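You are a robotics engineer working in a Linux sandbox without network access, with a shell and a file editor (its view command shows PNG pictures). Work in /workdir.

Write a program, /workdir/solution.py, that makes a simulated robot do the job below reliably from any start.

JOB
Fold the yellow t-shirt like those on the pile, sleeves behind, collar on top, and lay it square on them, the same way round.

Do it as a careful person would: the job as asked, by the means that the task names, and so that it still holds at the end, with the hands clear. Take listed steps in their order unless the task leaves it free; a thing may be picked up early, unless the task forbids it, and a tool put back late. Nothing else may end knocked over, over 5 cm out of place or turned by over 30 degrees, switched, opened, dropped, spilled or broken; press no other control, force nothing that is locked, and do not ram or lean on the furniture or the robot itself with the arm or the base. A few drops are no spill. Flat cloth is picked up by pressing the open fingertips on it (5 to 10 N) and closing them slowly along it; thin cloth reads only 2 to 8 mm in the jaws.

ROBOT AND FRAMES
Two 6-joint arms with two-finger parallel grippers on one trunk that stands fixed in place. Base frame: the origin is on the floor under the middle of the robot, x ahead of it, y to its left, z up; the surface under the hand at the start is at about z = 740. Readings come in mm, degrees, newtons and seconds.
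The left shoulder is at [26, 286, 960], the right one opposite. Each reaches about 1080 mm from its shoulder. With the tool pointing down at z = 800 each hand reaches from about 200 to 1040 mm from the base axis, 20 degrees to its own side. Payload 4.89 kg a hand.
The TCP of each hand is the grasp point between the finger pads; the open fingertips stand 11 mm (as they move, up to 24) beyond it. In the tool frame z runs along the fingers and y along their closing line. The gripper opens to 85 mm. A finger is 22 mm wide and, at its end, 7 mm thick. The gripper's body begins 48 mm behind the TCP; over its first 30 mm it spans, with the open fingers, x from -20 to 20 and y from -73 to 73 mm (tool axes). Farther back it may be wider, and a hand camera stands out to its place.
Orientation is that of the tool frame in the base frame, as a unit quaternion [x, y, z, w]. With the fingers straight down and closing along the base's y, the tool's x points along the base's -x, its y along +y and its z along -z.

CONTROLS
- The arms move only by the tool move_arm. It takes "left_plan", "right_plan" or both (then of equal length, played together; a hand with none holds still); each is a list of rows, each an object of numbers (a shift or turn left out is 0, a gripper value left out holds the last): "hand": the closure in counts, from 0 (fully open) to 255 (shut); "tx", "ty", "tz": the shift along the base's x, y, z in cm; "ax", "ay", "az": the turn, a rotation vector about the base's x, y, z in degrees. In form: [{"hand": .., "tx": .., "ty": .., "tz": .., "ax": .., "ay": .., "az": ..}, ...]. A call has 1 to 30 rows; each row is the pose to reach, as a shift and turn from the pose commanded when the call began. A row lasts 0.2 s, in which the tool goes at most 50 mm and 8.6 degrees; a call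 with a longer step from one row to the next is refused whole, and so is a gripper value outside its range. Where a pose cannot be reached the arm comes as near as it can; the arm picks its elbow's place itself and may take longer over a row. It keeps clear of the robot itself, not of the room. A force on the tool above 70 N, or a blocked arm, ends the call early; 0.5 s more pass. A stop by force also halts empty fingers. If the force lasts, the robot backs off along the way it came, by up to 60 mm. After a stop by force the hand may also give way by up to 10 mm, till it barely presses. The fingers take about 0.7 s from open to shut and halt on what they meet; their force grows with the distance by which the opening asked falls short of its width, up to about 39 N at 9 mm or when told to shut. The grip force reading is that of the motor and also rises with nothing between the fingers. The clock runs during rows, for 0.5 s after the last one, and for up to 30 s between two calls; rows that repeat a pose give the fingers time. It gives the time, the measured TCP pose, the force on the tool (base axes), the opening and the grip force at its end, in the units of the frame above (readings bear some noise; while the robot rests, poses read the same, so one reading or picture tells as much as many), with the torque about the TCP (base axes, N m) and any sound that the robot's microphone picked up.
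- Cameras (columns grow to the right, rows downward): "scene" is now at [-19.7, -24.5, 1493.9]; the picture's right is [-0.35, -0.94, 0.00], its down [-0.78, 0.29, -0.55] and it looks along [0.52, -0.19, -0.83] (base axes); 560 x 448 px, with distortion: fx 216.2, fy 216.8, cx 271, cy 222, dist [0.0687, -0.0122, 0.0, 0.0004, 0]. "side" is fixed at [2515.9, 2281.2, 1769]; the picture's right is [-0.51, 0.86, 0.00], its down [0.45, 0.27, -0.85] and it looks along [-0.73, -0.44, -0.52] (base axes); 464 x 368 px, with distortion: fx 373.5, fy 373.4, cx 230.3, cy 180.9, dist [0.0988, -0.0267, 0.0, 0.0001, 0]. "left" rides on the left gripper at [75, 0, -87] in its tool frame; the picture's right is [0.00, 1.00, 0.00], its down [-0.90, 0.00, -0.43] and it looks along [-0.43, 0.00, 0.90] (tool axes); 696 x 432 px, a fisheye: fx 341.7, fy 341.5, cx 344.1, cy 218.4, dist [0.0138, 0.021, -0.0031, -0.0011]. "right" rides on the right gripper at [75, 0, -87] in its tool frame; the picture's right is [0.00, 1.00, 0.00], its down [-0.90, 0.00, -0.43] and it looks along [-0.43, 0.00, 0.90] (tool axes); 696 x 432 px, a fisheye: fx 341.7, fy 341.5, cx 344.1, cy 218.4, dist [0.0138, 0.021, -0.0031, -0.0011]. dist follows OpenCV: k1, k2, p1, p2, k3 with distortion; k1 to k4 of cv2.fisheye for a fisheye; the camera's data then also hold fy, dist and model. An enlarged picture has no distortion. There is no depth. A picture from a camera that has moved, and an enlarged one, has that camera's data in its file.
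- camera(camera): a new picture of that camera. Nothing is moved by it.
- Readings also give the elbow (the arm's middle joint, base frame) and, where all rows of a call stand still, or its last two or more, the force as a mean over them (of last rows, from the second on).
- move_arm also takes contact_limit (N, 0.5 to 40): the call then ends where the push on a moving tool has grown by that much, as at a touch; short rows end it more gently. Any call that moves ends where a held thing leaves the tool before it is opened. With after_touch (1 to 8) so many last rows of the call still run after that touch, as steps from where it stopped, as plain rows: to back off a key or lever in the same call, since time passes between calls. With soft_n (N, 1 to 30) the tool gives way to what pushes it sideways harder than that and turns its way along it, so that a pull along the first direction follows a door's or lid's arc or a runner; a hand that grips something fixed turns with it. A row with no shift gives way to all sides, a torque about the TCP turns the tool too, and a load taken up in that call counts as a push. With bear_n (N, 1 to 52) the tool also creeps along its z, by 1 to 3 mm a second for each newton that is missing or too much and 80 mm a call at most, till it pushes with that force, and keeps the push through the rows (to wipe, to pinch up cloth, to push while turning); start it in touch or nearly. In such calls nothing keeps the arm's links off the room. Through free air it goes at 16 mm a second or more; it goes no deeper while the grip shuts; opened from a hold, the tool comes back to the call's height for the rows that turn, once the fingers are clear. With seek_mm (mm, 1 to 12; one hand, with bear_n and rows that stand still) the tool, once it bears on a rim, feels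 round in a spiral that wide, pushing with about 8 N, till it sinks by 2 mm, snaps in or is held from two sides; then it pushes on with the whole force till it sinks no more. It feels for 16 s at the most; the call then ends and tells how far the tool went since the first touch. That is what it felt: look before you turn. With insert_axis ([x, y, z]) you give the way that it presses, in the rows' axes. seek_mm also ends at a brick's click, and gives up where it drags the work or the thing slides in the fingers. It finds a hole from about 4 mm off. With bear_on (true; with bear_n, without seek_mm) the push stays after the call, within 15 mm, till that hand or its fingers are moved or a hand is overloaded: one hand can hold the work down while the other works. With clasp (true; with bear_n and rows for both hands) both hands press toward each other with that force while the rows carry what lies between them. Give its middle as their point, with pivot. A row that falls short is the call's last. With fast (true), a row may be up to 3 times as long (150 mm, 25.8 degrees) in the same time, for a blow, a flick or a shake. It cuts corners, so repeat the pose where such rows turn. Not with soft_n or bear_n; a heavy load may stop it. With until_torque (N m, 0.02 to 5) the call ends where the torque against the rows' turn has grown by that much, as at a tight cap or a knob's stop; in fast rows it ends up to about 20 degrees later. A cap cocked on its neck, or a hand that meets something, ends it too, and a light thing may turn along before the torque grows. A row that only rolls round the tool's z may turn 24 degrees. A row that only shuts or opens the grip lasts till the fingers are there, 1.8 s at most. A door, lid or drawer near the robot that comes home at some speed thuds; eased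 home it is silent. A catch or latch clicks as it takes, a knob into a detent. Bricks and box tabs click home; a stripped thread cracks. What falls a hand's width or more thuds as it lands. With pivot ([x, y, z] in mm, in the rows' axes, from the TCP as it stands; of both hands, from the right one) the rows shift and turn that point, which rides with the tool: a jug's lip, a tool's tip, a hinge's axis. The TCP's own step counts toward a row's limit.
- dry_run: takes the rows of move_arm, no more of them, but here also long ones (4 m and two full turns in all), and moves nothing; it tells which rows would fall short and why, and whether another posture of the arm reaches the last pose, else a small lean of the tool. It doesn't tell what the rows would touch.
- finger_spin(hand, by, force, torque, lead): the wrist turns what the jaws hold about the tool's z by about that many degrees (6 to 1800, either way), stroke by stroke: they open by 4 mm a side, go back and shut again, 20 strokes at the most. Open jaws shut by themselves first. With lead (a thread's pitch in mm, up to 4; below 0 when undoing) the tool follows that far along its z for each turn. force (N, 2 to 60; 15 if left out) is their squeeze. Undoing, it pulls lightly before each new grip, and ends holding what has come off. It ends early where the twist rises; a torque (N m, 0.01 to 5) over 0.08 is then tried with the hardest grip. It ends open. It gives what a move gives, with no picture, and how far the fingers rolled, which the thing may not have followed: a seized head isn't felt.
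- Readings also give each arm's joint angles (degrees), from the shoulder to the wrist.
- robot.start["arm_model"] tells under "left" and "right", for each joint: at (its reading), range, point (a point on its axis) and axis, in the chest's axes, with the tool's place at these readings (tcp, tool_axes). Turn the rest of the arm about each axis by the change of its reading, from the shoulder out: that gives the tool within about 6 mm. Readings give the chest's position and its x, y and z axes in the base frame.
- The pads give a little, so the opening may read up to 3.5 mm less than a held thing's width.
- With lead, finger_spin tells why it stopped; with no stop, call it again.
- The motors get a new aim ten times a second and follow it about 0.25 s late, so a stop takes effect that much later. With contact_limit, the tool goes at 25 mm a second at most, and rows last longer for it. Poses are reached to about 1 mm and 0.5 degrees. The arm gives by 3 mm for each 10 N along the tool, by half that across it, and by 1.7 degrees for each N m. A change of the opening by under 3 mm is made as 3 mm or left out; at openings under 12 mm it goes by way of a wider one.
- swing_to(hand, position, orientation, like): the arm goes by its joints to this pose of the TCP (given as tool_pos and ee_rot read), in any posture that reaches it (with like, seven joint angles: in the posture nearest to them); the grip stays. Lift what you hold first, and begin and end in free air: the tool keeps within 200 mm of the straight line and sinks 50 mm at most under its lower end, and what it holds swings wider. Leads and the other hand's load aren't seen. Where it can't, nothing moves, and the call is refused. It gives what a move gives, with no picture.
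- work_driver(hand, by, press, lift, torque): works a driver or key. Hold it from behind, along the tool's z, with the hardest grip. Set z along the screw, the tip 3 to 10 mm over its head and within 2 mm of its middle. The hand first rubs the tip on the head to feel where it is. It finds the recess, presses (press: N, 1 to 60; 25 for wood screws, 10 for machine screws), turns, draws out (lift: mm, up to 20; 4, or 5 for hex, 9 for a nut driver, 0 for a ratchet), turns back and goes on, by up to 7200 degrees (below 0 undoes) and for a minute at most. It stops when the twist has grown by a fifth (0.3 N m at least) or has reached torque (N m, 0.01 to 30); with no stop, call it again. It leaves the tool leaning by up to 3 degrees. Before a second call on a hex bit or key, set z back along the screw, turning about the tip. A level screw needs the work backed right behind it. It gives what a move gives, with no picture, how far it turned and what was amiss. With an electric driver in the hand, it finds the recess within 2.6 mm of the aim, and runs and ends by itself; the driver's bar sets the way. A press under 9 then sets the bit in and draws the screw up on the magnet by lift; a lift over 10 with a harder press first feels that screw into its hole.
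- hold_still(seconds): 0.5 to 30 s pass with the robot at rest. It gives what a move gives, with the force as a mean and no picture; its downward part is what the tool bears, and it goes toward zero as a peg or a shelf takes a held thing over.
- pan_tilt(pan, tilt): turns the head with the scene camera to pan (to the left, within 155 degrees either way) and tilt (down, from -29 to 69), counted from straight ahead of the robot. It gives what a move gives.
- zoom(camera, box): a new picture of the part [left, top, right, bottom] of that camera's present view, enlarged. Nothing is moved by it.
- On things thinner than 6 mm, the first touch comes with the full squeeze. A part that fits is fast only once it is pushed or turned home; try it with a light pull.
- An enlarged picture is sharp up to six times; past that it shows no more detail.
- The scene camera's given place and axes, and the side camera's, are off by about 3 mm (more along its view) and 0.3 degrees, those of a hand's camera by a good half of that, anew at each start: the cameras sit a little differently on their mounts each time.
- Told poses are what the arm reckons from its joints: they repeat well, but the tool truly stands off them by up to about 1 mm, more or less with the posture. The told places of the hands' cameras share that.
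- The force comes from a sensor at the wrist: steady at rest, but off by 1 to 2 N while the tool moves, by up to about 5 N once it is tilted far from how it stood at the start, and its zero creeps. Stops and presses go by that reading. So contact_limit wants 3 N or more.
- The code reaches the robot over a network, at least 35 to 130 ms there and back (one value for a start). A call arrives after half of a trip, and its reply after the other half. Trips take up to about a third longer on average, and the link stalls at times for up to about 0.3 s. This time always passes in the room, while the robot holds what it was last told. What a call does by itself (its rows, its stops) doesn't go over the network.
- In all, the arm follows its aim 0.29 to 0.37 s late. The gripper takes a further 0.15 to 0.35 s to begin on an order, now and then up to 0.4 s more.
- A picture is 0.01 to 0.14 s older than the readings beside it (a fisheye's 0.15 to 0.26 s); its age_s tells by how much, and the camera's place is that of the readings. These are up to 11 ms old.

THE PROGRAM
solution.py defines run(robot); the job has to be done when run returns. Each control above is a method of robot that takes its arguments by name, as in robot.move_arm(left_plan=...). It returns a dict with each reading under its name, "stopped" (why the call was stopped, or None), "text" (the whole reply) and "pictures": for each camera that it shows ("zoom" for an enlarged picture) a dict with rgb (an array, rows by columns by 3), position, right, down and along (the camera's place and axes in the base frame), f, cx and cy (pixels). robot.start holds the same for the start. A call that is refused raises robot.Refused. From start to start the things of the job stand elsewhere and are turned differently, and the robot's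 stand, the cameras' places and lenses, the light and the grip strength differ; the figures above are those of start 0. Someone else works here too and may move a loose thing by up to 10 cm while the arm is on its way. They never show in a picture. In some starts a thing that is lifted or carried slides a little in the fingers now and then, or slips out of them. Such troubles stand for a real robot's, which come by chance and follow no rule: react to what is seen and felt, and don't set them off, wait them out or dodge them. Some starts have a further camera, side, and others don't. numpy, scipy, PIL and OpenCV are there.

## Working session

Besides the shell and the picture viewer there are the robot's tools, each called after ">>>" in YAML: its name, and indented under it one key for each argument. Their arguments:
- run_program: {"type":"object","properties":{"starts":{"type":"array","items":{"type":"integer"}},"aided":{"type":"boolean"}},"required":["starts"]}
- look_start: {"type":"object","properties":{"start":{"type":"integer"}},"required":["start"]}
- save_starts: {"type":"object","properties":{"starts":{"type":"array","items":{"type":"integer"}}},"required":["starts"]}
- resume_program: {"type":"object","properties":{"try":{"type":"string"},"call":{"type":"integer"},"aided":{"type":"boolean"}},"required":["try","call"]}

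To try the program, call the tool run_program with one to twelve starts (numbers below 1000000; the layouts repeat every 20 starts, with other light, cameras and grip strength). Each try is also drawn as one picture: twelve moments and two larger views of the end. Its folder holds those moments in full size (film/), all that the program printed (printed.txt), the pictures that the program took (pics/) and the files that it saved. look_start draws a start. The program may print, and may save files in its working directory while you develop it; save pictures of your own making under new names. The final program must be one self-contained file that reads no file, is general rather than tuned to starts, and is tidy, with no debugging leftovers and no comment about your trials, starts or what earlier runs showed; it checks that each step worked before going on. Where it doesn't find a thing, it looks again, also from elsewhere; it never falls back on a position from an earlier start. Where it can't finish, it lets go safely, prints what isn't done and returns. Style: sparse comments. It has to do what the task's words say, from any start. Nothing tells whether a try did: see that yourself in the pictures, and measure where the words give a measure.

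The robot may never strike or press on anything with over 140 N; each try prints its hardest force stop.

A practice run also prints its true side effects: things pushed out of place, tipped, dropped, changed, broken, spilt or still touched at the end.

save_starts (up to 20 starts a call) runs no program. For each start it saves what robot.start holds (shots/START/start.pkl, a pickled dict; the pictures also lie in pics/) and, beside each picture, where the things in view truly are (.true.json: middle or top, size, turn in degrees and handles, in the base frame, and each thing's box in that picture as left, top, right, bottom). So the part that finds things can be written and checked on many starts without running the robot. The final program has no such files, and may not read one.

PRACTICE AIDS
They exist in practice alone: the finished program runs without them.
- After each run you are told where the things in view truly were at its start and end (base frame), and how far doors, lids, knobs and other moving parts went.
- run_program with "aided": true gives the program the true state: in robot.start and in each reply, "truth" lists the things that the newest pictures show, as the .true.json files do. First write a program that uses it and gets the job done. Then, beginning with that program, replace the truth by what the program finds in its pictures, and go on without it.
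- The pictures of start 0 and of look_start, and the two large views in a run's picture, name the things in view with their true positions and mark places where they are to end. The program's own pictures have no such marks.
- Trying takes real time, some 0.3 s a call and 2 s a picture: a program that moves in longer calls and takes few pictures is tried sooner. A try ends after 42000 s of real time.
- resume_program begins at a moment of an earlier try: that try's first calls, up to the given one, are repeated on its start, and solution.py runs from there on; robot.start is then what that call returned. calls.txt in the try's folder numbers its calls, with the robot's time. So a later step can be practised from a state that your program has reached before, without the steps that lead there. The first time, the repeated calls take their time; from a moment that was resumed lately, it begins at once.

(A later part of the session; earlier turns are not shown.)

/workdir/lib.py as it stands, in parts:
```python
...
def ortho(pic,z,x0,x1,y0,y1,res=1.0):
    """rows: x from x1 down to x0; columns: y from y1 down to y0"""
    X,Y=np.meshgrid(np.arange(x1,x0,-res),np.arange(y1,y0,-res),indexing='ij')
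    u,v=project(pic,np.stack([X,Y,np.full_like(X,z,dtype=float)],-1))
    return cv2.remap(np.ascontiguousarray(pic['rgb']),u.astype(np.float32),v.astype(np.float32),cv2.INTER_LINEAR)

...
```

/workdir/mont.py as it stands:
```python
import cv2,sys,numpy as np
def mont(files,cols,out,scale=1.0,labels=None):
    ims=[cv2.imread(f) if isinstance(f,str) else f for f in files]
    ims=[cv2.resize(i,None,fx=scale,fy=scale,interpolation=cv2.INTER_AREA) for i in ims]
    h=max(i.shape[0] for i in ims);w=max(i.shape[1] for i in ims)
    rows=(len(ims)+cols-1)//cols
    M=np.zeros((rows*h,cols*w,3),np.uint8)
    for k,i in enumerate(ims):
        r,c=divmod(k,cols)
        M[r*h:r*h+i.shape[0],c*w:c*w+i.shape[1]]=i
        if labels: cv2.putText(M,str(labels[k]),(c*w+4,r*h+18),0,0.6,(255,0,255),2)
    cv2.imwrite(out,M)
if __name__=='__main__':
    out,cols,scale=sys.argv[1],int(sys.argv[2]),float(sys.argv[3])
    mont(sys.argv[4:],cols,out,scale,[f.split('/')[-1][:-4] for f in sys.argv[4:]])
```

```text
truly, at the end (base frame, mm): yellow t-shirt middle [594.0, -165.0, 744.0], its own corners (two of the hem, then the upper outer ends) [[809.0, -55.0, 755.0], [834.0, -279.0, 745.0], [503.0, -403.0, 742.0], [513.0, -182.0, 753.0]], the middle of its top edge [390.0, -161.0, 742.0], 83% lying open; jam jar middle [593.0, -509.0, 773.0], turned -90.0 degrees; jar clip middle [438.0, -514.0, 760.0], turned -84.0 degrees; jam jar middle [514.0, -552.0, 773.0], turned -90.0 degrees; washing basket middle [840.0, 265.0, 777.0], turned -88.0 degrees; jam jar middle [593.0, -595.0, 773.0], turned -90.0 degrees; folded t-shirt middle [499.0, 282.0, 771.0], turned -88.0 degrees
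704.7, -143.5, 838.7] F[38.3, 2.4, -15.8] w40.4 g0.0 | r [618.8, -181.7, 885.9] F[-39.2, -3.7, 15.8] w42.4 g1.6
closed t 20.3 | l [700.5, -135.1, 832.4] F[32.9, 6.5, 9.3] w0.0 g27.9 | r [615.6, -168.8, 883.2] F[-33.2, -8.1, -9.3] w28.3 g25.7
closed t 20.3 | l [700.5, -135.1, 832.4] F[32.9, 6.5, 9.3] w0.0 g27.9 | r [615.6, -168.8, 883.2] F[-33.2, -8.1, -9.3] w28.3 g25.7
SHORT {'right': 214.6, 'left': 162.8} stopped in row 2 (left hand): the force on the tool passed its limit at 91 N (the readings are from after the stop) (hand on the other arm); the commanded pose is now the measured one  | , tilt: [0.0, 54.9]
stops so far: 1, the hardest at 91 N
stopped in row 2 (left hand): the force on the tool passed its limit at 91 N (the readings are from after the stop) (hand on the other arm); the commanded pose is now the measured one
laid t 21.5 | l [692.7, -140.8, 811.8] F[8.1, 3.1, -15.2] w10.0 g0.2 | r [621.0, -177.4, 879.4] F[-9.4, -8.0, 23.6] w25.2 g24.1
SHORT {'right': 198.2, 'left': 166.2} stopped in row 3 (left hand): the force on the tool passed its limit at 91 N (the readings are from after the stop) (hand on the other arm); the commanded pose is now the measured one  | , tilt: [0.0, 54.9]
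stops so far: 2, the hardest at 91 N
stopped in row 3 (left hand): the force on the tool passed its limit at 91 N (the readings are from after the stop) (hand on the other arm); the commanded pose is now the measured one
out t 22.8 | l [682.6, -140.7, 797.4] F[9.9, -3.5, -9.4] w16.1 g0.0 | r [617.4, -166.5, 872.8] F[-12.5, 6.0, 15.1] w29.2 g6.2
SHORT {'left': 278.6, 'right': 216.6} stopped in row 5 (left hand): the force on the tool passed its limit at 109 N (the readings are from after the stop) (hand on the other arm); the commanded pose is now the measured one  | , tilt: [0.0, 54.9]
stops so far: 3, the hardest at 109 N
stopped in row 5 (left hand): the force on the tool passed its limit at 109 N (the readings are from after the stop) (hand on the other arm); the commanded pose is now the measured one
end t 24.5 | l [677.6, -107.1, 839.2] F[2.6, -7.0, -29.9] w49.2 g0.1 | r [629.2, -197.0, 941.6] F[-8.9, -2.2, 26.8] w85.6 g1.3
{'name': 'yellow t-shirt', 'centre': [594.0, -165.0, 744.0], 'corners': [[389.0, -69.0, 746.0], [503.0, -403.0, 742.0], [834.0, -279.0, 745.0], [806.0, -9.0, 751.0]], 'top_z': 760.0, 'own_corners': [[809.0, -55.0, 755.0], [834.0, -279.0, 745.0], [503.0, -403.0, 742.0], [513.0, -182.0, 753.0]], 'lies_open': 0.83, 'neck': [390.0, -161.0, 742.0]}

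start 14: the program ran to its end; ended at 35 s after 32 calls; force stops 0; side effects: child tee is still touched; picture: runs/006_start14/film.png
truly, at the start (base frame, mm): yellow t-shirt middle [568.0, 45.0, 742.0], its own corners (two of the hem, then the upper outer ends) [[768.0, 248.0, 742.0], [824.0, -80.0, 742.0], [497.0, -223.0, 743.0], [412.0, 275.0, 743.0]], the middle of its top edge [368.0, 11.0, 742.0], 100% lying open; folded t-shirt middle [528.0, 469.0, 771.0], turned -86.0 degrees; jam jar middle [643.0, -309.0, 773.0], turned -90.0 degrees; folded t-shirt middle [541.0, 476.0, 750.0], turned -88.0 degrees; jam jar middle [564.0, -352.0, 773.0], turned -90.0 degrees; jam jar middle [643.0, -395.0, 773.0], turned -90.0 degrees; jar clip middle [488.0, -313.0, 760.0], turned -84.0 degrees; washing basket middle [890.0, 465.0, 777.0], turned -88.0 degrees; jam jar middle [564.0, -438.0, 773.0], turned -90.0 degrees; jar clip middle [488.0, -410.0, 760.0], turned -94.0 degrees; jam jar middle [643.0, -481.0, 773.0], turned -90.0 degrees; jar clip middle [409.0, -362.0, 760.0], turned -97.0 degrees
truly, at the end (base frame, mm): yellow t-shirt middle [573.0, 45.0, 748.0], its own corners (two of the hem, then the upper outer ends) [[792.0, 107.0, 755.0], [789.0, 18.0, 814.0], [452.0, 83.0, 761.0], [470.0, -38.0, 756.0]], the middle of its top edge [375.0, 10.0, 742.0], 50% lying open; jam jar middle [643.0, -309.0, 773.0], turned -90.0 degrees; jar clip middle [488.0, -313.0, 760.0], turned -84.0 degrees; folded t-shirt middle [528.0, 469.0, 771.0], turned -86.0 degrees; folded t-shirt middle [541.0, 476.0, 750.0], turned -88.0 degrees; jam jar middle [564.0, -352.0, 773.0], turned -90.0 degrees; jar clip middle [409.0, -362.0,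 760.0], turned -97.0 degrees; washing basket middle [890.0, 465.0, 777.0], turned -88.0 degrees
t 6.4 | l [751.6, 232.0, 762.8] F[-0.7, 0.4, 3.8] w48.4 g0.2 | r [445.0, 256.4, 763.2] F[-0.1, 0.4, 5.6] w48.4 g1.5
closed t 9.2 | l [755.8, 211.4, 765.7] F[-0.4, 2.4, 7.6] w4.0 g7.0 | r [438.5, 235.4, 766.3] F[-0.8, -0.1, 9.4] w4.0 g36.9
closed t 9.2 | l [755.8, 211.4, 765.7] F[-0.4, 2.4, 7.6] w4.0 g7.0 | r [438.5, 235.4, 766.3] F[-0.8, -0.1, 9.4] w4.0 g36.9
SHORT {'left': 4.3, 'right': 4.3} None  | , tilt: [0.0, 54.9]
laid t 13.7 | l [768.9, 124.3, 767.8] F[-0.8, 0.4, 0.2] w4.0 g6.6 | r [477.2, -3.8, 767.7] F[-0.5, 1.9, 3.3] w3.6 g37.0
out t 16.0 | l [776.5, 80.8, 821.0] F[-0.8, 0.5, -0.7] w16.0 g0.1 | r [484.9, -47.2, 821.2] F[0.0, 2.2, 1.2] w16.4 g0.0
end t 19.4 | l [620.0, 317.4, 991.0] F[0.3, -0.1, 0.0] w85.2 g0.1 | r [706.9, -195.0, 990.4] F[0.4, 0.3, -0.5] w84.8 g0.0
{'name': 'yellow t-shirt', 'centre': [576.0, 16.0, 744.0], 'corners': [[359.0, 88.0, 743.0], [500.0, -218.0, 742.0], [827.0, -72.0, 742.0], [779.0, 177.0, 753.0]], 'top_z': 769.0, 'own_corners': [[789.0, 113.0, 755.0], [827.0, -72.0, 742.0], [500.0, -218.0, 742.0], [466.0, -35.0, 756.0]], 'lies_open': 0.78, 'neck': [371.0, 17.0, 742.0]}
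above t 23.3 | l [526.3, -189.7, 770.4] F[-0.3, 0.0, 0.4] w48.4 g0.0 | r [805.8, -64.9, 770.8] F[-0.2, 0.5, 0.2] w48.0 g0.1
press t 24.8 | l [526.5, -188.9, 763.2] F[0.0, 0.3, 0.7] w48.4 g0.0 | r [805.5, -64.0, 763.0] F[0.5, -0.4, 2.2] w48.0 g0.5
closed t 27.0 | l [512.6, -172.7, 764.9] F[1.3, -1.4, 5.7] w4.8 g3.3 | r [802.3, -42.5, 765.8] F[0.7, -1.6, 7.3] w4.0 g4.5
closed t 27.0 | l [512.6, -172.7, 764.9] F[1.3, -1.4, 5.7] w4.8 g3.3 | r [802.3, -42.5, 765.8] F[0.7, -1.6, 7.3] w4.0 g4.5
SHORT {'right': 10.3, 'left': 14.8} None  | , tilt: [0.0, 54.9]
laid t 31.7 | l [468.1, 63.8, 792.6] F[0.0, 0.8, 1.2] w3.2 g36.8 | r [784.4, 37.9, 780.1] F[0.9, 0.7, -1.5] w4.0 g4.7
SHORT {'right': 66.7, 'left': 66.0} None  | , tilt: [0.0, 54.9]
out t 33.5 | l [467.5, 65.5, 779.9] F[-0.1, 1.0, 1.2] w16.4 g0.1 | r [783.3, 37.3, 779.3] F[1.5, 0.7, -1.5] w16.0 g0.2
SHORT {'left': 335.3, 'right': 284.8} None  | , tilt: [0.0, 54.9]
end t 34.9 | l [467.5, 65.7, 839.4] F[-0.2, 1.0, 0.8] w16.4 g0.0 | r [782.1, 35.8, 828.8] F[1.1, 0.7, -1.9] w16.0 g0.0
{'name': 'yellow t-shirt', 'centre': [573.0, 45.0, 748.0], 'corners': [[360.0, 81.0, 743.0], [387.0, -61.0, 746.0], [813.0, 4.0, 744.0], [783.0, 171.0, 753.0]], 'top_z': 818.0, 'own_corners': [[792.0, 107.0, 755.0], [789.0, 18.0, 814.0], [452.0, 83.0, 761.0], [470.0, -38.0, 756.0]], 'lies_open': 0.5, 'neck': [375.0, 10.0, 742.0]}

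start 16: the program ran to its end; ended at 28 s after 32 calls; force stops 0; side effects: none; picture: runs/006_start16/film.png
truly, at the start (base frame, mm): yellow t-shirt middle [645.0, -53.0, 742.0], its own corners (two of the hem, then the upper outer ends) [[876.0, 114.0, 742.0], [877.0, -219.0, 742.0], [531.0, -306.0, 743.0], [530.0, 199.0, 743.0]], the middle of its top edge [442.0, -53.0, 742.0], 100% lying open; folded t-shirt middle [659.0, 362.0, 771.0], turned -94.0 degrees; folded t-shirt middle [669.0, 361.0, 750.0], turned -97.0 degrees; jam jar middle [693.0, -409.0, 773.0], turned -90.0 degrees; jam jar middle [614.0, -452.0, 773.0], turned -90.0 degrees; jar clip middle [538.0, -414.0, 760.0], turned -84.0 degrees; jam jar middle [693.0, -495.0, 773.0], turned -90.0 degrees; jam jar middle [614.0, -538.0, 773.0], turned -90.0 degrees; jar clip middle [538.0, -510.0, 760.0], turned -94.0 degrees; jar clip middle [459.0, -462.0, 760.0], turned -97.0 degrees; jam jar middle [693.0, -581.0, 773.0], turned -90.0 degrees
truly, at the end (base frame, mm): yellow t-shirt middle [647.0, -72.0, 744.0], its own corners (two of the hem, then the upper outer ends) [[873.0, 0.0, 751.0], [880.0, -211.0, 742.0], [534.0, -301.0, 742.0], [532.0, -5.0, 767.0]], the middle of its top edge [445.0, -48.0, 742.0], 83% lying open; jam jar middle [693.0, -409.0, 773.0], turned -90.0 degrees; folded t-shirt middle [659.0, 362.0, 771.0], turned -94.0 degrees; jam jar middle [693.0, -495.0, 773.0], turned -90.0 degrees; jam jar middle [614.0, -452.0, 773.0], turned -90.0 degrees; folded t-shirt middle [669.0, 361.0, 750.0], turned -97.0 degrees; jar clip middle [538.0, -414.0, 760.0], turned -84.0 degrees; jam jar middle [614.0, -538.0, 773.0], turned -90.0 degrees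; jam jar middle [693.0, -581.0, 773.0], turned -90.0 degrees; washing basket middle [940.0, 365.0, 777.0], turned -88.0 degrees; jar clip middle [538.0, -510.0, 760.0], turned -94.0 degrees; jar clip middle [459.0, -462.0, 760.0], turned -97.0 degrees; jar clip middle [538.0, -606.0, 760.0], turned -81.0 degrees
, 0.7] w4.1 g9.7
SHORT {'left': 88.7, 'right': 105.3} None  | , tilt: [0.0, 54.9]
out t 14.4 | l [853.5, 25.4, 800.0] F[-0.3, -0.1, 0.4] w15.5 g0.0 | r [550.4, -33.0, 836.7] F[-0.5, 0.9, 0.7] w15.9 g0.0
SHORT {'left': 266.0, 'right': 352.2} None  | , tilt: [0.0, 54.9]
end t 15.9 | l [852.0, 26.2, 829.5] F[-0.2, -0.2, 0.0] w15.5 g0.1 | r [550.2, -33.0, 895.4] F[-0.5, 1.3, 0.5] w15.9 g0.0
{'name': 'yellow t-shirt', 'centre': [647.0, -72.0, 744.0], 'corners': [[457.0, 50.0, 750.0], [534.0, -301.0, 742.0], [880.0, -211.0, 742.0], [875.0, 53.0, 753.0]], 'top_z': 772.0, 'own_corners': [[873.0, 0.0, 751.0], [880.0, -211.0, 742.0], [534.0, -301.0, 742.0], [532.0, -5.0, 767.0]], 'lies_open': 0.83, 'neck': [445.0, -48.0, 742.0]}
SHORT {'right': 311.9, 'left': 347.9} stopped in row 4 (left hand): the arm was blocked (arm near the other arm); the commanded pose is now the measured one  | , tilt: [0.1, 54.9]
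stops so far: 1
stopped in row 4 (left hand): the arm was blocked (arm near the other arm); the commanded pose is now the measured one
above t 17.4 | l [798.5, -32.9, 840.5] F[-0.3, -0.7, 1.2] w40.3 g0.1 | r [609.2, -66.2, 894.3] F[-0.6, 0.6, -0.1] w40.0 g0.1
press t 19.2 | l [799.5, -28.4, 833.4] F[-0.4, -0.1, 1.1] w40.3 g0.1 | r [608.0, -61.3, 887.9] F[-0.6, 0.8, 0.7] w40.0 g0.0
closed t 21.4 | l [790.9, -10.9, 828.6] F[-0.6, 0.0, 0.7] w0.0 g27.7 | r [607.9, -40.4, 881.7] F[-0.8, 0.8, 0.4] w0.0 g25.5
closed t 21.4 | l [790.9, -10.9, 828.6] F[-0.6, 0.0, 0.7] w0.0 g27.7 | r [607.9, -40.4, 881.7] F[-0.8, 0.8, 0.4] w0.0 g25.5
SHORT {'right': 222.9, 'left': 213.9} None  | , tilt: [0.0, 54.9]
stops so far: 1
laid t 22.9 | l [758.8, -44.7, 819.9] F[15.7, -0.8, -4.6] w0.0 g27.9 | r [654.7, -68.8, 861.2] F[-16.7, 1.6, 6.0] w0.0 g25.6
SHORT {'right': 213.7, 'left': 210.8} None  | , tilt: [0.0, 54.9]
stops so far: 1
out t 25.0 | l [744.1, -44.5, 798.4] F[40.3, -13.4, 13.7] w15.9 g0.1 | r [647.9, -64.1, 849.7] F[-41.0, 15.1, -12.5] w17.0 g2.8
SHORT {'left': 22.1, 'right': 16.5} None  | , tilt: [0.0, 54.9]
stops so far: 1
end t 27.9 | l [729.5, 214.7, 1009.4] F[-0.2, -0.6, 0.0] w85.1 g0.1 | r [758.8, -311.7, 998.8] F[0.1, 0.3, 0.1] w85.1 g0.0
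{'name': 'yellow t-shirt', 'centre': [647.0, -72.0, 744.0], 'corners': [[457.0, 50.0, 750.0], [534.0, -301.0, 742.0], [880.0, -211.0, 742.0], [875.0, 53.0, 753.0]], 'top_z': 772.0, 'own_corners': [[873.0, 0.0, 751.0], [880.0, -211.0, 742.0], [534.0, -301.0, 742.0], [532.0, -5.0, 767.0]], 'lies_open': 0.83, 'neck': [445.0, -48.0, 742.0]}

start 17: the program ran to its end; ended at 31 s after 32 calls; force stops 0; side effects: none; picture: runs/006_start17/film.png
truly, at the start (base frame, mm): yellow t-shirt middle [559.0, 63.0, 742.0], its own corners (two of the hem, then the upper outer ends) [[778.0, 245.0, 742.0], [802.0, -87.0, 742.0], [462.0, -197.0, 742.0], [427.0, 306.0, 742.0]], the middle of its top edge [357.0, 48.0, 742.0], 100% lying open; folded t-shirt middle [516.0, 494.0, 771.0], turned -87.0 degrees; folded t-shirt middle [527.0, 499.0, 750.0], turned -90.0 degrees; jam jar middle [593.0, -309.0, 773.0], turned -90.0 degrees; jar clip middle [438.0, -314.0, 760.0], turned -84.0 degrees; jam jar middle [514.0, -352.0, 773.0], turned -90.0 degrees; jam jar middle [593.0, -395.0, 773.0], turned -90.0 degrees; jar clip middle [359.0, -362.0, 760.0], turned -97.0 degrees; jar clip middle [438.0, -410.0, 760.0], turned -94.0 degrees; jam jar middle [514.0, -438.0, 773.0], turned -90.0 degrees
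truly, at the end (base frame, mm): yellow t-shirt middle [565.0, 62.0, 749.0], its own corners (two of the hem, then the upper outer ends) [[789.0, 113.0, 767.0], [786.0, 15.0, 759.0], [440.0, 89.0, 777.0], [443.0, 17.0, 755.0]], the middle of its top edge [365.0, 49.0, 742.0], 51% lying open; jam jar middle [593.0, -309.0, 773.0], turned -90.0 degrees; folded t-shirt middle [516.0, 494.0, 771.0], turned -87.0 degrees; jar clip middle [438.0, -314.0, 760.0], turned -84.0 degrees; folded t-shirt middle [527.0, 499.0, 750.0], turned -90.0 degrees; washing basket middle [840.0, 465.0, 777.0], turned -88.0 degrees; napkin middle [1199.0, 131.0, 860.0], its own corners [[1355.0, -28.0, 861.0], [1357.0, 275.0, 861.0], [1053.0, 283.0, 861.0], [1051.0, -19.0, 861.0]], 100% lying open
, 224.0, 765.6] F[-1.9, -0.4, 10.1] w30.0 g1.1 | r [473.8, 269.4, 766.4] F[-0.9, -0.6, 7.0] w30.4 g0.3
closed t 8.0 | l [762.1, 211.3, 766.4] F[-0.6, 1.6, 8.1] w3.6 g10.8 | r [469.1, 258.7, 767.1] F[0.7, 1.1, 7.0] w3.6 g12.2
closed t 8.0 | l [762.1, 211.3, 766.4] F[-0.6, 1.6, 8.1] w3.6 g10.8 | r [469.1, 258.7, 767.1] F[0.7, 1.1, 7.0] w3.6 g12.2
SHORT {'left': 3.3, 'right': 4.4} None  | , tilt: [0.1, 55.0]
laid t 12.2 | l [766.8, 120.4, 768.8] F[-2.7, -0.1, 0.9] w3.1 g10.1 | r [482.2, 31.4, 768.0] F[0.4, 0.0, -0.3] w3.6 g12.5
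out t 14.6 | l [771.3, 76.1, 821.8] F[-1.7, 0.3, -0.7] w16.1 g0.1 | r [486.7, -11.6, 822.1] F[0.1, 1.0, -2.2] w15.6 g0.0
end t 17.4 | l [637.7, 329.0, 989.9] F[-0.2, -0.6, 0.6] w85.2 g0.0 | r [674.9, -189.8, 989.9] F[-0.2, 0.1, -0.7] w85.2 g0.1
{'name': 'yellow t-shirt', 'centre': [564.0, 36.0, 745.0], 'corners': [[355.0, 128.0, 745.0], [464.0, -190.0, 742.0], [804.0, -80.0, 742.0], [785.0, 170.0, 743.0]], 'top_z': 774.0, 'own_corners': [[786.0, 122.0, 767.0], [804.0, -80.0, 742.0], [464.0, -190.0, 742.0], [441.0, 21.0, 758.0]], 'lies_open': 0.77, 'neck': [360.0, 56.0, 742.0]}
above t 21.1 | l [507.4, -150.4, 768.6] F[-0.2, -0.1, 0.2] w22.1 g0.0 | r [783.0, -66.2, 768.3] F[-0.6, 0.7, -0.2] w21.6 g0.1
press t 22.5 | l [507.6, -150.7, 766.3] F[-0.8, 0.4, 8.1] w22.1 g0.4 | r [783.6, -65.3, 766.5] F[-1.6, -0.4, 9.0] w21.6 g0.3
closed t 24.6 | l [503.4, -143.3, 766.7] F[0.5, -1.7, 7.1] w4.0 g8.4 | r [783.2, -57.6, 766.7] F[0.9, -1.8, 7.9] w1.2 g40.9
closed t 24.6 | l [503.4, -143.3, 766.7] F[0.5, -1.7, 7.1] w4.0 g8.4 | r [783.2, -57.6, 766.7] F[0.9, -1.8, 7.9] w1.2 g40.9
SHORT {'right': 20.1, 'left': 32.7} None  | , tilt: [0.1, 55.0]
laid t 28.2 | l [484.5, 86.0, 809.2] F[1.6, -0.3, -1.6] w3.6 g6.7 | r [774.6, 39.3, 789.1] F[0.1, 1.1, -0.6] w0.4 g40.6
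SHORT {'right': 64.9, 'left': 59.9} None  | , tilt: [0.1, 55.0]
out t 29.9 | l [484.3, 90.7, 794.8] F[1.8, 0.4, -1.4] w15.6 g0.1 | r [773.6, 39.3, 788.1] F[-0.2, 1.0, 0.4] w15.6 g0.0
SHORT {'left': 320.0, 'right': 289.9} None  | , tilt: [0.1, 55.0]
end t 31.1 | l [484.2, 90.9, 855.1] F[2.1, 0.1, -1.5] w15.6 g0.0 | r [771.4, 37.4, 827.3] F[0.5, 0.9, 0.0] w15.6 g0.0
{'name': 'yellow t-shirt', 'centre': [565.0, 62.0, 749.0], 'corners': [[362.0, 126.0, 752.0], [374.0, -32.0, 748.0], [799.0, -16.0, 744.0], [787.0, 164.0, 755.0]], 'top_z': 782.0, 'own_corners': [[789.0, 113.0, 767.0], [786.0, 15.0, 759.0], [440.0, 89.0, 777.0], [443.0, 17.0, 755.0]], 'lies_open': 0.51, 'neck': [365.0, 49.0, 742.0]}

start 19: the program ran to its end; ended at 26 s after 32 calls; force stops 0; side effects: none; picture: runs/006_start19/film.png
truly, at the start (base frame, mm): yellow t-shirt middle [513.0, -17.0, 742.0], its own corners (two of the hem, then the upper outer ends) [[730.0, 168.0, 742.0], [757.0, -163.0, 742.0], [419.0, -277.0, 743.0], [378.0, 226.0, 743.0]], the middle of its top edge [311.0, -33.0, 742.0], 100% lying open; jam jar middle [543.0, -359.0, 773.0], turned -90.0 degrees; folded t-shirt middle [466.0, 426.0, 771.0], turned -96.0 degrees; folded t-shirt middle [475.0, 423.0, 750.0], turned -98.0 degrees; jam jar middle [464.0, -402.0, 773.0], turned -90.0 degrees; jar clip middle [388.0, -364.0, 760.0], turned -84.0 degrees; jam jar middle [543.0, -445.0, 773.0], turned -90.0 degrees; washing basket middle [790.0, 415.0, 777.0], turned -88.0 degrees; jam jar middle [464.0, -488.0, 773.0], turned -90.0 degrees; jar clip middle [388.0, -460.0, 760.0], turned -94.0 degrees; jar clip middle [309.0, -412.0, 760.0], turned -97.0 degrees; jam jar middle [543.0,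 -531.0, 773.0], turned -90.0 degrees
truly, at the end (base frame, mm): yellow t-shirt middle [519.0, -46.0, 744.0], its own corners (two of the hem, then the upper outer ends) [[737.0, 37.0, 750.0], [759.0, -157.0, 742.0], [421.0, -271.0, 742.0], [412.0, -90.0, 753.0]], the middle of its top edge [314.0, -26.0, 742.0], 77% lying open; jam jar middle [543.0, -359.0, 773.0], turned -90.0 degrees; jam jar middle [543.0, -445.0, 773.0], turned -90.0 degrees; folded t-shirt middle [466.0, 426.0, 771.0], turned -96.0 degrees; jam jar middle [464.0, -402.0, 773.0], turned -90.0 degrees; folded t-shirt middle [475.0, 423.0, 750.0], turned -98.0 degrees; washing basket middle [790.0, 415.0, 777.0], turned -88.0 degrees; jar clip middle [388.0, -364.0, 760.0], turned -84.0 degrees; jam jar middle [464.0, -488.0, 773.0], turned -90.0 degrees; jam jar middle [543.0, -531.0, 773.0], turned -90.0 degrees; jar clip middle [388.0, -460.0, 760.0], turned -94.0 degrees; jar clip middle [309.0, -412.0, 760.0], turned -97.0 degrees; jar clip middle [388.0, -556.0, 760.0], turned -81.0 degrees
0.9, 821.6] F[-1.5, 0.2, 2.0] w16.4 g0.0
SHORT {'left': 313.2, 'right': 288.4} None  | , tilt: [0.0, 55.0]
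end t 15.8 | l [724.0, -5.9, 871.8] F[-0.8, 0.0, -0.8] w15.6 g0.0 | r [407.6, -121.0, 881.9] F[-1.6, -0.1, 2.7] w16.4 g0.2
{'name': 'yellow t-shirt', 'centre': [519.0, -46.0, 744.0], 'corners': [[308.0, 46.0, 743.0], [421.0, -271.0, 742.0], [759.0, -157.0, 742.0], [737.0, 92.0, 753.0]], 'top_z': 764.0, 'own_corners': [[737.0, 37.0, 750.0], [759.0, -157.0, 742.0], [421.0, -271.0, 742.0], [412.0, -90.0, 753.0]], 'lies_open': 0.77, 'neck': [314.0, -26.0, 742.0]}
SHORT {'right': 260.8, 'left': 267.8} stopped in row 5 (left hand): the arm was blocked (arm near the other arm); the commanded pose is now the measured one  | , tilt: [0.0, 55.0]
stops so far: 1
stopped in row 5 (left hand): the arm was blocked (arm near the other arm); the commanded pose is now the measured one
above t 17.2 | l [651.4, -73.7, 875.9] F[-0.7, 0.5, -0.6] w32.5 g0.0 | r [504.3, -131.2, 883.3] F[-1.3, 0.6, 1.0] w32.5 g0.0
press t 18.6 | l [650.6, -68.3, 868.1] F[-0.9, -0.4, 0.1] w32.5 g0.1 | r [502.2, -127.8, 878.7] F[-1.5, 0.1, 1.9] w32.5 g0.0
closed t 20.7 | l [641.8, -48.6, 857.3] F[-0.9, -0.1, 0.1] w0.0 g35.2 | r [501.6, -111.1, 874.5] F[-1.3, 0.5, 1.5] w0.0 g34.6
closed t 20.7 | l [641.8, -48.6, 857.3] F[-0.9, -0.1, 0.1] w0.0 g35.2 | r [501.6, -111.1, 874.5] F[-1.3, 0.5, 1.5] w0.0 g34.6
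SHORT {'right': 234.8, 'left': 207.9} None  | , tilt: [0.0, 55.0]
stops so far: 1
laid t 22.0 | l [613.8, -75.8, 839.9] F[29.6, 21.9, -7.4] w0.0 g34.7 | r [534.9, -121.1, 861.7] F[-32.1, -20.8, 9.0] w0.0 g34.4
SHORT {'right': 241.5, 'left': 226.7} stopped in row 1 (left hand): the arm was blocked (hand on the other arm); the commanded pose is now the measured one  | , tilt: [0.0, 55.0]
stops so far: 2
stopped in row 1 (left hand): the arm was blocked (hand on the other arm); the commanded pose is now the measured one
out t 22.8 | l [613.9, -75.5, 839.9] F[5.0, 2.7, -0.1] w15.9 g0.0 | r [534.7, -121.4, 861.5] F[-7.1, -1.9, 1.4] w15.9 g0.9
end t 25.7 | l [589.2, 256.6, 990.1] F[-0.3, -0.2, -0.2] w85.2 g0.1 | r [632.9, -261.0, 990.6] F[-1.0, 0.2, -0.4] w85.2 g0.0
{'name': 'yellow t-shirt', 'centre': [519.0, -46.0, 744.0], 'corners': [[308.0, 46.0, 743.0], [421.0, -271.0, 742.0], [759.0, -157.0, 742.0], [737.0, 92.0, 753.0]], 'top_z': 764.0, 'own_corners': [[737.0, 37.0, 750.0], [759.0, -157.0, 742.0], [421.0, -271.0, 742.0], [412.0, -90.0, 753.0]], 'lies_open': 0.77, 'neck': [314.0, -26.0, 742.0]}

start 9: the program ran to its end; ended at 34 s after 32 calls; force stops 1, the hardest at 90 N; side effects: none; picture: runs/006_start9/film.png
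truly, at the start (base frame, mm): yellow t-shirt middle [634.0, 0.0, 742.0], its own corners (two of the hem, then the upper outer ends) [[853.0, 182.0, 742.0], [877.0, -150.0, 742.0], [537.0, -260.0, 743.0], [502.0, 243.0, 743.0]], the middle of its top edge [432.0, -15.0, 742.0], 100% lying open; jam jar middle [693.0, -409.0, 773.0], turned -90.0 degrees; folded t-shirt middle [623.0, 394.0, 771.0], turned -88.0 degrees; jar clip middle [538.0, -414.0, 760.0], turned -84.0 degrees; jam jar middle [614.0, -452.0, 773.0], turned -90.0 degrees; folded t-shirt middle [634.0, 399.0, 750.0], turned -90.0 degrees; jam jar middle [693.0, -495.0, 773.0], turned -90.0 degrees; jar clip middle [459.0, -462.0, 760.0], turned -97.0 degrees; jar clip middle [538.0, -510.0, 760.0], turned -94.0 degrees; jam jar middle [614.0, -538.0, 773.0], turned -90.0 degrees
truly, at the end (base frame, mm): yellow t-shirt middle [646.0, -26.0, 746.0], its own corners (two of the hem, then the upper outer ends) [[853.0, 87.0, 765.0], [871.0, -145.0, 742.0], [534.0, -234.0, 742.0], [540.0, -9.0, 759.0]], the middle of its top edge [441.0, 16.0, 742.0], 70% lying open; jam jar middle [693.0, -409.0, 773.0], turned -90.0 degrees; jar clip middle [538.0, -414.0, 760.0], turned -84.0 degrees; jam jar middle [614.0, -452.0, 773.0], turned -90.0 degrees; washing basket middle [940.0, 365.0, 777.0], turned -88.0 degrees; folded t-shirt middle [623.0, 394.0, 771.0], turned -88.0 degrees; folded t-shirt middle [634.0, 399.0, 750.0], turned -90.0 degrees
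, -145.0, 742.0], [534.0, -234.0, 742.0], [540.0, -9.0, 759.0]], 'lies_open': 0.7, 'neck': [441.0, 16.0, 742.0]}
SHORT {'right': 234.2, 'left': 262.4} stopped in row 9 (left hand): the arm was blocked (hand on the other arm); the commanded pose is now the measured one  | , tilt: [-0.1, 54.9]
stops so far: 1
stopped in row 9 (left hand): the arm was blocked (hand on the other arm); the commanded pose is now the measured one
above t 25.1 | l [749.5, -24.3, 850.5] F[1.5, 0.3, 0.9] w36.5 g0.0 | r [646.7, -73.8, 869.9] F[-1.8, -0.5, -0.1] w35.9 g0.1
press t 26.6 | l [751.2, -21.6, 843.8] F[1.9, 0.9, 0.9] w36.5 g0.1 | r [647.5, -71.1, 863.4] F[-2.6, -1.4, -0.6] w35.9 g0.5
closed t 30.1 | l [755.5, -12.3, 818.9] F[0.2, -0.2, -0.1] w0.0 g26.9 | r [651.4, -62.3, 848.6] F[-0.9, -0.7, 0.4] w0.0 g24.7
closed t 30.1 | l [755.5, -12.3, 818.9] F[0.2, -0.2, -0.1] w0.0 g26.9 | r [651.4, -62.3, 848.6] F[-0.9, -0.7, 0.4] w0.0 g24.7
SHORT {'right': 209.2, 'left': 205.9} None  | , tilt: [-0.1, 54.9]
stops so far: 1
laid t 31.4 | l [753.7, -21.1, 814.1] F[40.7, -0.2, -13.1] w0.0 g25.8 | r [663.9, -68.6, 845.2] F[-40.1, -0.2, 13.2] w0.0 g25.3
SHORT {'right': 214.7, 'left': 223.8} stopped in row 1 (left hand): the arm was blocked (hand on the other arm); the commanded pose is now the measured one  | , tilt: [-0.1, 54.9]
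stops so far: 2
stopped in row 1 (left hand): the arm was blocked (hand on the other arm); the commanded pose is now the measured one
out t 32.3 | l [752.4, -21.2, 814.1] F[3.1, -5.3, -1.3] w16.0 g0.1 | r [663.3, -65.4, 846.0] F[-4.3, 4.9, 0.9] w15.6 g0.0
SHORT {'left': 305.1, 'right': 201.7} stopped in row 5 (left hand): the force on the tool passed its limit at 90 N (the readings are from after the stop) (hand on the other arm); the commanded pose is now the measured one  | , tilt: [-0.1, 54.9]
stops so far: 3, the hardest at 90 N
stopped in row 5 (left hand): the force on the tool passed its limit at 90 N (the readings are from after the stop) (hand on the other arm); the commanded pose is now the measured one
end t 33.9 | l [753.2, -6.2, 885.4] F[6.3, 5.0, -4.0] w43.5 g2.1 | r [665.0, -66.6, 918.1] F[-4.1, -4.7, 4.3] w51.7 g1.4
{'name': 'yellow t-shirt', 'centre': [646.0, -26.0, 746.0], 'corners': [[428.0, 48.0, 755.0], [534.0, -234.0, 742.0], [871.0, -145.0, 742.0], [872.0, 80.0, 753.0]], 'top_z': 779.0, 'own_corners': [[853.0, 87.0, 765.0], [871.0, -145.0, 742.0], [534.0, -234.0, 742.0], [540.0, -9.0, 759.0]], 'lies_open': 0.7, 'neck': [441.0, 16.0, 742.0]}

start 11: the program ran to its end; ended at 26 s after 32 calls; force stops 0; side effects: none; picture: runs/006_start11/film.png
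truly, at the start (base frame, mm): yellow t-shirt middle [555.0, -61.0, 742.0], its own corners (two of the hem, then the upper outer ends) [[754.0, 143.0, 742.0], [812.0, -185.0, 742.0], [486.0, -329.0, 743.0], [398.0, 167.0, 743.0]], the middle of its top edge [355.0, -96.0, 742.0], 100% lying open; jam jar middle [593.0, -409.0, 773.0], turned -90.0 degrees; jar clip middle [438.0, -414.0, 760.0], turned -84.0 degrees; jam jar middle [514.0, -452.0, 773.0], turned -90.0 degrees; washing basket middle [840.0, 365.0, 777.0], turned -88.0 degrees; jam jar middle [593.0, -495.0, 773.0], turned -90.0 degrees; folded t-shirt middle [465.0, 363.0, 771.0], turned -84.0 degrees; jar clip middle [359.0, -462.0, 760.0], turned -97.0 degrees; folded t-shirt middle [477.0, 372.0, 750.0], turned -86.0 degrees; jar clip middle [438.0, -510.0, 760.0], turned -94.0 degrees; jam jar middle [514.0, -538.0, 773.0], turned -90.0 degrees; jam jar middle [593.0, -581.0, 773.0], turned -90.0 degrees
truly, at the end (base frame, mm): yellow t-shirt middle [560.0, -87.0, 745.0], its own corners (two of the hem, then the upper outer ends) [[773.0, 27.0, 751.0], [812.0, -185.0, 742.0], [486.0, -329.0, 742.0], [474.0, -84.0, 765.0]], the middle of its top edge [356.0, -95.0, 742.0], 82% lying open; jam jar middle [593.0, -409.0, 773.0], turned -90.0 degrees; folded t-shirt middle [465.0, 363.0, 771.0], turned -84.0 degrees; jam jar middle [593.0, -495.0, 773.0], turned -90.0 degrees; folded t-shirt middle [477.0, 372.0, 750.0], turned -86.0 degrees; jam jar middle [514.0, -452.0, 773.0], turned -90.0 degrees; washing basket middle [840.0, 365.0, 777.0], turned -88.0 degrees; jar clip middle [438.0, -414.0, 760.0], turned -84.0 degrees; jam jar middle [593.0, -581.0, 773.0], turned -90.0 degrees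; jam jar middle [514.0, -538.0, 773.0], turned -90.0 degrees; jar clip middle [438.0, -510.0, 760.0], turned -94.0 degrees; jar clip middle [359.0, -462.0, 760.0], turned -97.0 degrees
6.5, 11.4, 780.8] F[0.2, -1.5, -1.8] w2.0 g32.9 | r [483.3, -107.1, 789.8] F[-0.5, -2.7, -1.3] w1.6 g32.8
SHORT {'left': 65.2, 'right': 66.4} None  | , tilt: [-0.1, 55.1]
out t 14.0 | l [754.9, 12.4, 779.9] F[0.0, -2.0, -1.6] w16.0 g0.0 | r [484.6, -109.2, 773.2] F[-0.4, -2.5, -1.1] w15.6 g0.0
SHORT {'left': 300.3, 'right': 325.1} None  | , tilt: [-0.1, 55.1]
end t 15.3 | l [753.5, 13.4, 820.0] F[-0.1, -2.1, -1.4] w16.0 g0.0 | r [484.1, -109.3, 833.3] F[-0.6, -2.8, -1.9] w15.6 g0.2
{'name': 'yellow t-shirt', 'centre': [560.0, -87.0, 745.0], 'corners': [[348.0, -4.0, 745.0], [486.0, -329.0, 742.0], [812.0, -185.0, 742.0], [763.0, 80.0, 750.0]], 'top_z': 775.0, 'own_corners': [[773.0, 27.0, 751.0], [812.0, -185.0, 742.0], [486.0, -329.0, 742.0], [474.0, -84.0, 765.0]], 'lies_open': 0.82, 'neck': [356.0, -95.0, 742.0]}
SHORT {'right': 290.2, 'left': 368.4} None  | , tilt: [-0.1, 55.1]
above t 16.9 | l [739.5, -2.4, 823.7] F[-0.3, -1.3, -1.4] w40.0 g0.2 | r [518.7, -118.2, 840.4] F[-0.9, -3.0, -1.4] w39.6 g0.0
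press t 18.5 | l [737.9, 3.0, 816.4] F[-0.3, -2.0, -1.5] w40.0 g0.1 | r [518.7, -114.8, 836.4] F[-0.7, -3.3, -1.2] w39.6 g0.1
closed t 20.6 | l [726.8, 20.7, 812.0] F[-0.4, -1.5, -1.1] w0.0 g25.8 | r [514.2, -94.6, 834.3] F[-0.8, -2.8, -1.3] w0.0 g23.3
closed t 20.6 | l [726.8, 20.7, 812.0] F[-0.4, -1.5, -1.1] w0.0 g25.8 | r [514.2, -94.6, 834.3] F[-0.8, -2.8, -1.3] w0.0 g23.3
SHORT {'right': 188.0, 'left': 196.5} None  | , tilt: [-0.1, 55.1]
laid t 22.1 | l [665.4, -59.3, 798.1] F[41.9, 10.1, -3.9] w0.0 g25.3 | r [597.8, -122.9, 815.1] F[-40.7, -13.5, 3.8] w0.0 g23.1
SHORT {'right': 197.9, 'left': 207.1} stopped in row 1 (left hand): the arm was blocked (hand on the other arm); the commanded pose is now the measured one  | , tilt: [-0.1, 55.1]
stops so far: 1
stopped in row 1 (left hand): the arm was blocked (hand on the other arm); the commanded pose is now the measured one
out t 23.0 | l [658.5, -57.5, 793.6] F[6.4, -0.2, -1.3] w1.6 g0.0 | r [595.5, -122.5, 810.7] F[-7.1, -4.2, -1.9] w12.3 g0.0
end t 25.9 | l [607.4, 210.9, 988.5] F[-0.2, 0.4, -0.3] w85.2 g0.1 | r [695.5, -299.2, 991.1] F[-0.3, 0.0, -0.4] w85.2 g0.0
{'name': 'yellow t-shirt', 'centre': [560.0, -87.0, 745.0], 'corners': [[348.0, -4.0, 745.0], [486.0, -329.0, 742.0], [812.0, -185.0, 742.0], [763.0, 80.0, 750.0]], 'top_z': 775.0, 'own_corners': [[773.0, 27.0, 751.0], [812.0, -185.0, 742.0], [486.0, -329.0, 742.0], [474.0, -84.0, 765.0]], 'lies_open': 0.82, 'neck': [356.0, -95.0, 742.0]}
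```

```bash
cd /workdir; for d in $(ls -d runs/006*); do echo $d $(ls -l --time-style=full-iso $d/[0-9]*.png | awk '{print $7,$9}' | sed -n '1p;$p'); done
```

```text
runs/006_start0 21:43:01.825917543 runs/006_start0/01_above_a.png 21:49:41.617899588 runs/006_start0/10_end_z.png
runs/006_start1 21:41:43.056066640 runs/006_start1/01_above_a.png 21:48:59.653901473 runs/006_start1/10_end_z.png
runs/006_start11 21:41:40.257921206 runs/006_start11/01_above_a.png 21:47:24.441905749 runs/006_start11/10_end_z.png
runs/006_start12 21:41:49.993920769 runs/006_start12/01_above_a.png 21:49:53.921899036 runs/006_start12/10_end_z.png
runs/006_start13 21:43:22.045916635 runs/006_start13/01_above_a.png 21:51:05.197895835 runs/006_start13/10_end_z.png
runs/006_start14 21:43:21.865916643 runs/006_start14/01_above_a.png 21:53:40.657888853 runs/006_start14/10_end_z.png
runs/006_start16 21:43:22.065916634 runs/006_start16/01_above_a.png 21:50:03.549898603 runs/006_start16/10_end_z.png
runs/006_start17 21:41:43.609921055 runs/006_start17/01_above_a.png 21:53:13.137890089 runs/006_start17/10_end_z.png
runs/006_start19 21:41:40.601921190 runs/006_start19/01_above_a.png 21:48:40.857902317 runs/006_start19/10_end_z.png
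runs/006_start5 21:43:20.269916714 runs/006_start5/01_above_a.png 21:50:42.773896842 runs/006_start5/10_end_z.png
runs/006_start6 21:43:11.777917096 runs/006_start6/01_above_a.png 21:55:30.045883941 runs/006_start6/10_end_z.png
runs/006_start9 21:41:33.233921521 runs/006_start9/01_above_a.png 21:51:38.377894345 runs/006_start9/10_end_z.png
```

```bash
cd /workdir; python3 -c "
from lib import *
from mont import mont
import json
ims=[];lab=[]
for i in [0,1,5,6,12,13,14,16,17,19,9,11]:
    d=f'runs/006_start{i}/'
    t=[x for x in json.load(open(f'shots/{i}/pics/000_scene.true.json'))['things'] if 'yellow' in x['name']][0]; n=t['neck']
    ims.append(ortho(pickle.load(open(d+'10_end_z.pkl','rb')),745,n[0]-40,n[0]+480,n[1]-200,n[1]+200,1)[...,::-1]); lab.append(i)
mont(ims,4,'v/a.png',1,lab)
mont([f'runs/006_start{i}/04_out_b.png' for i in lab],4,'v/b.png',0.7,lab)
"
```

```text
(no output)
```

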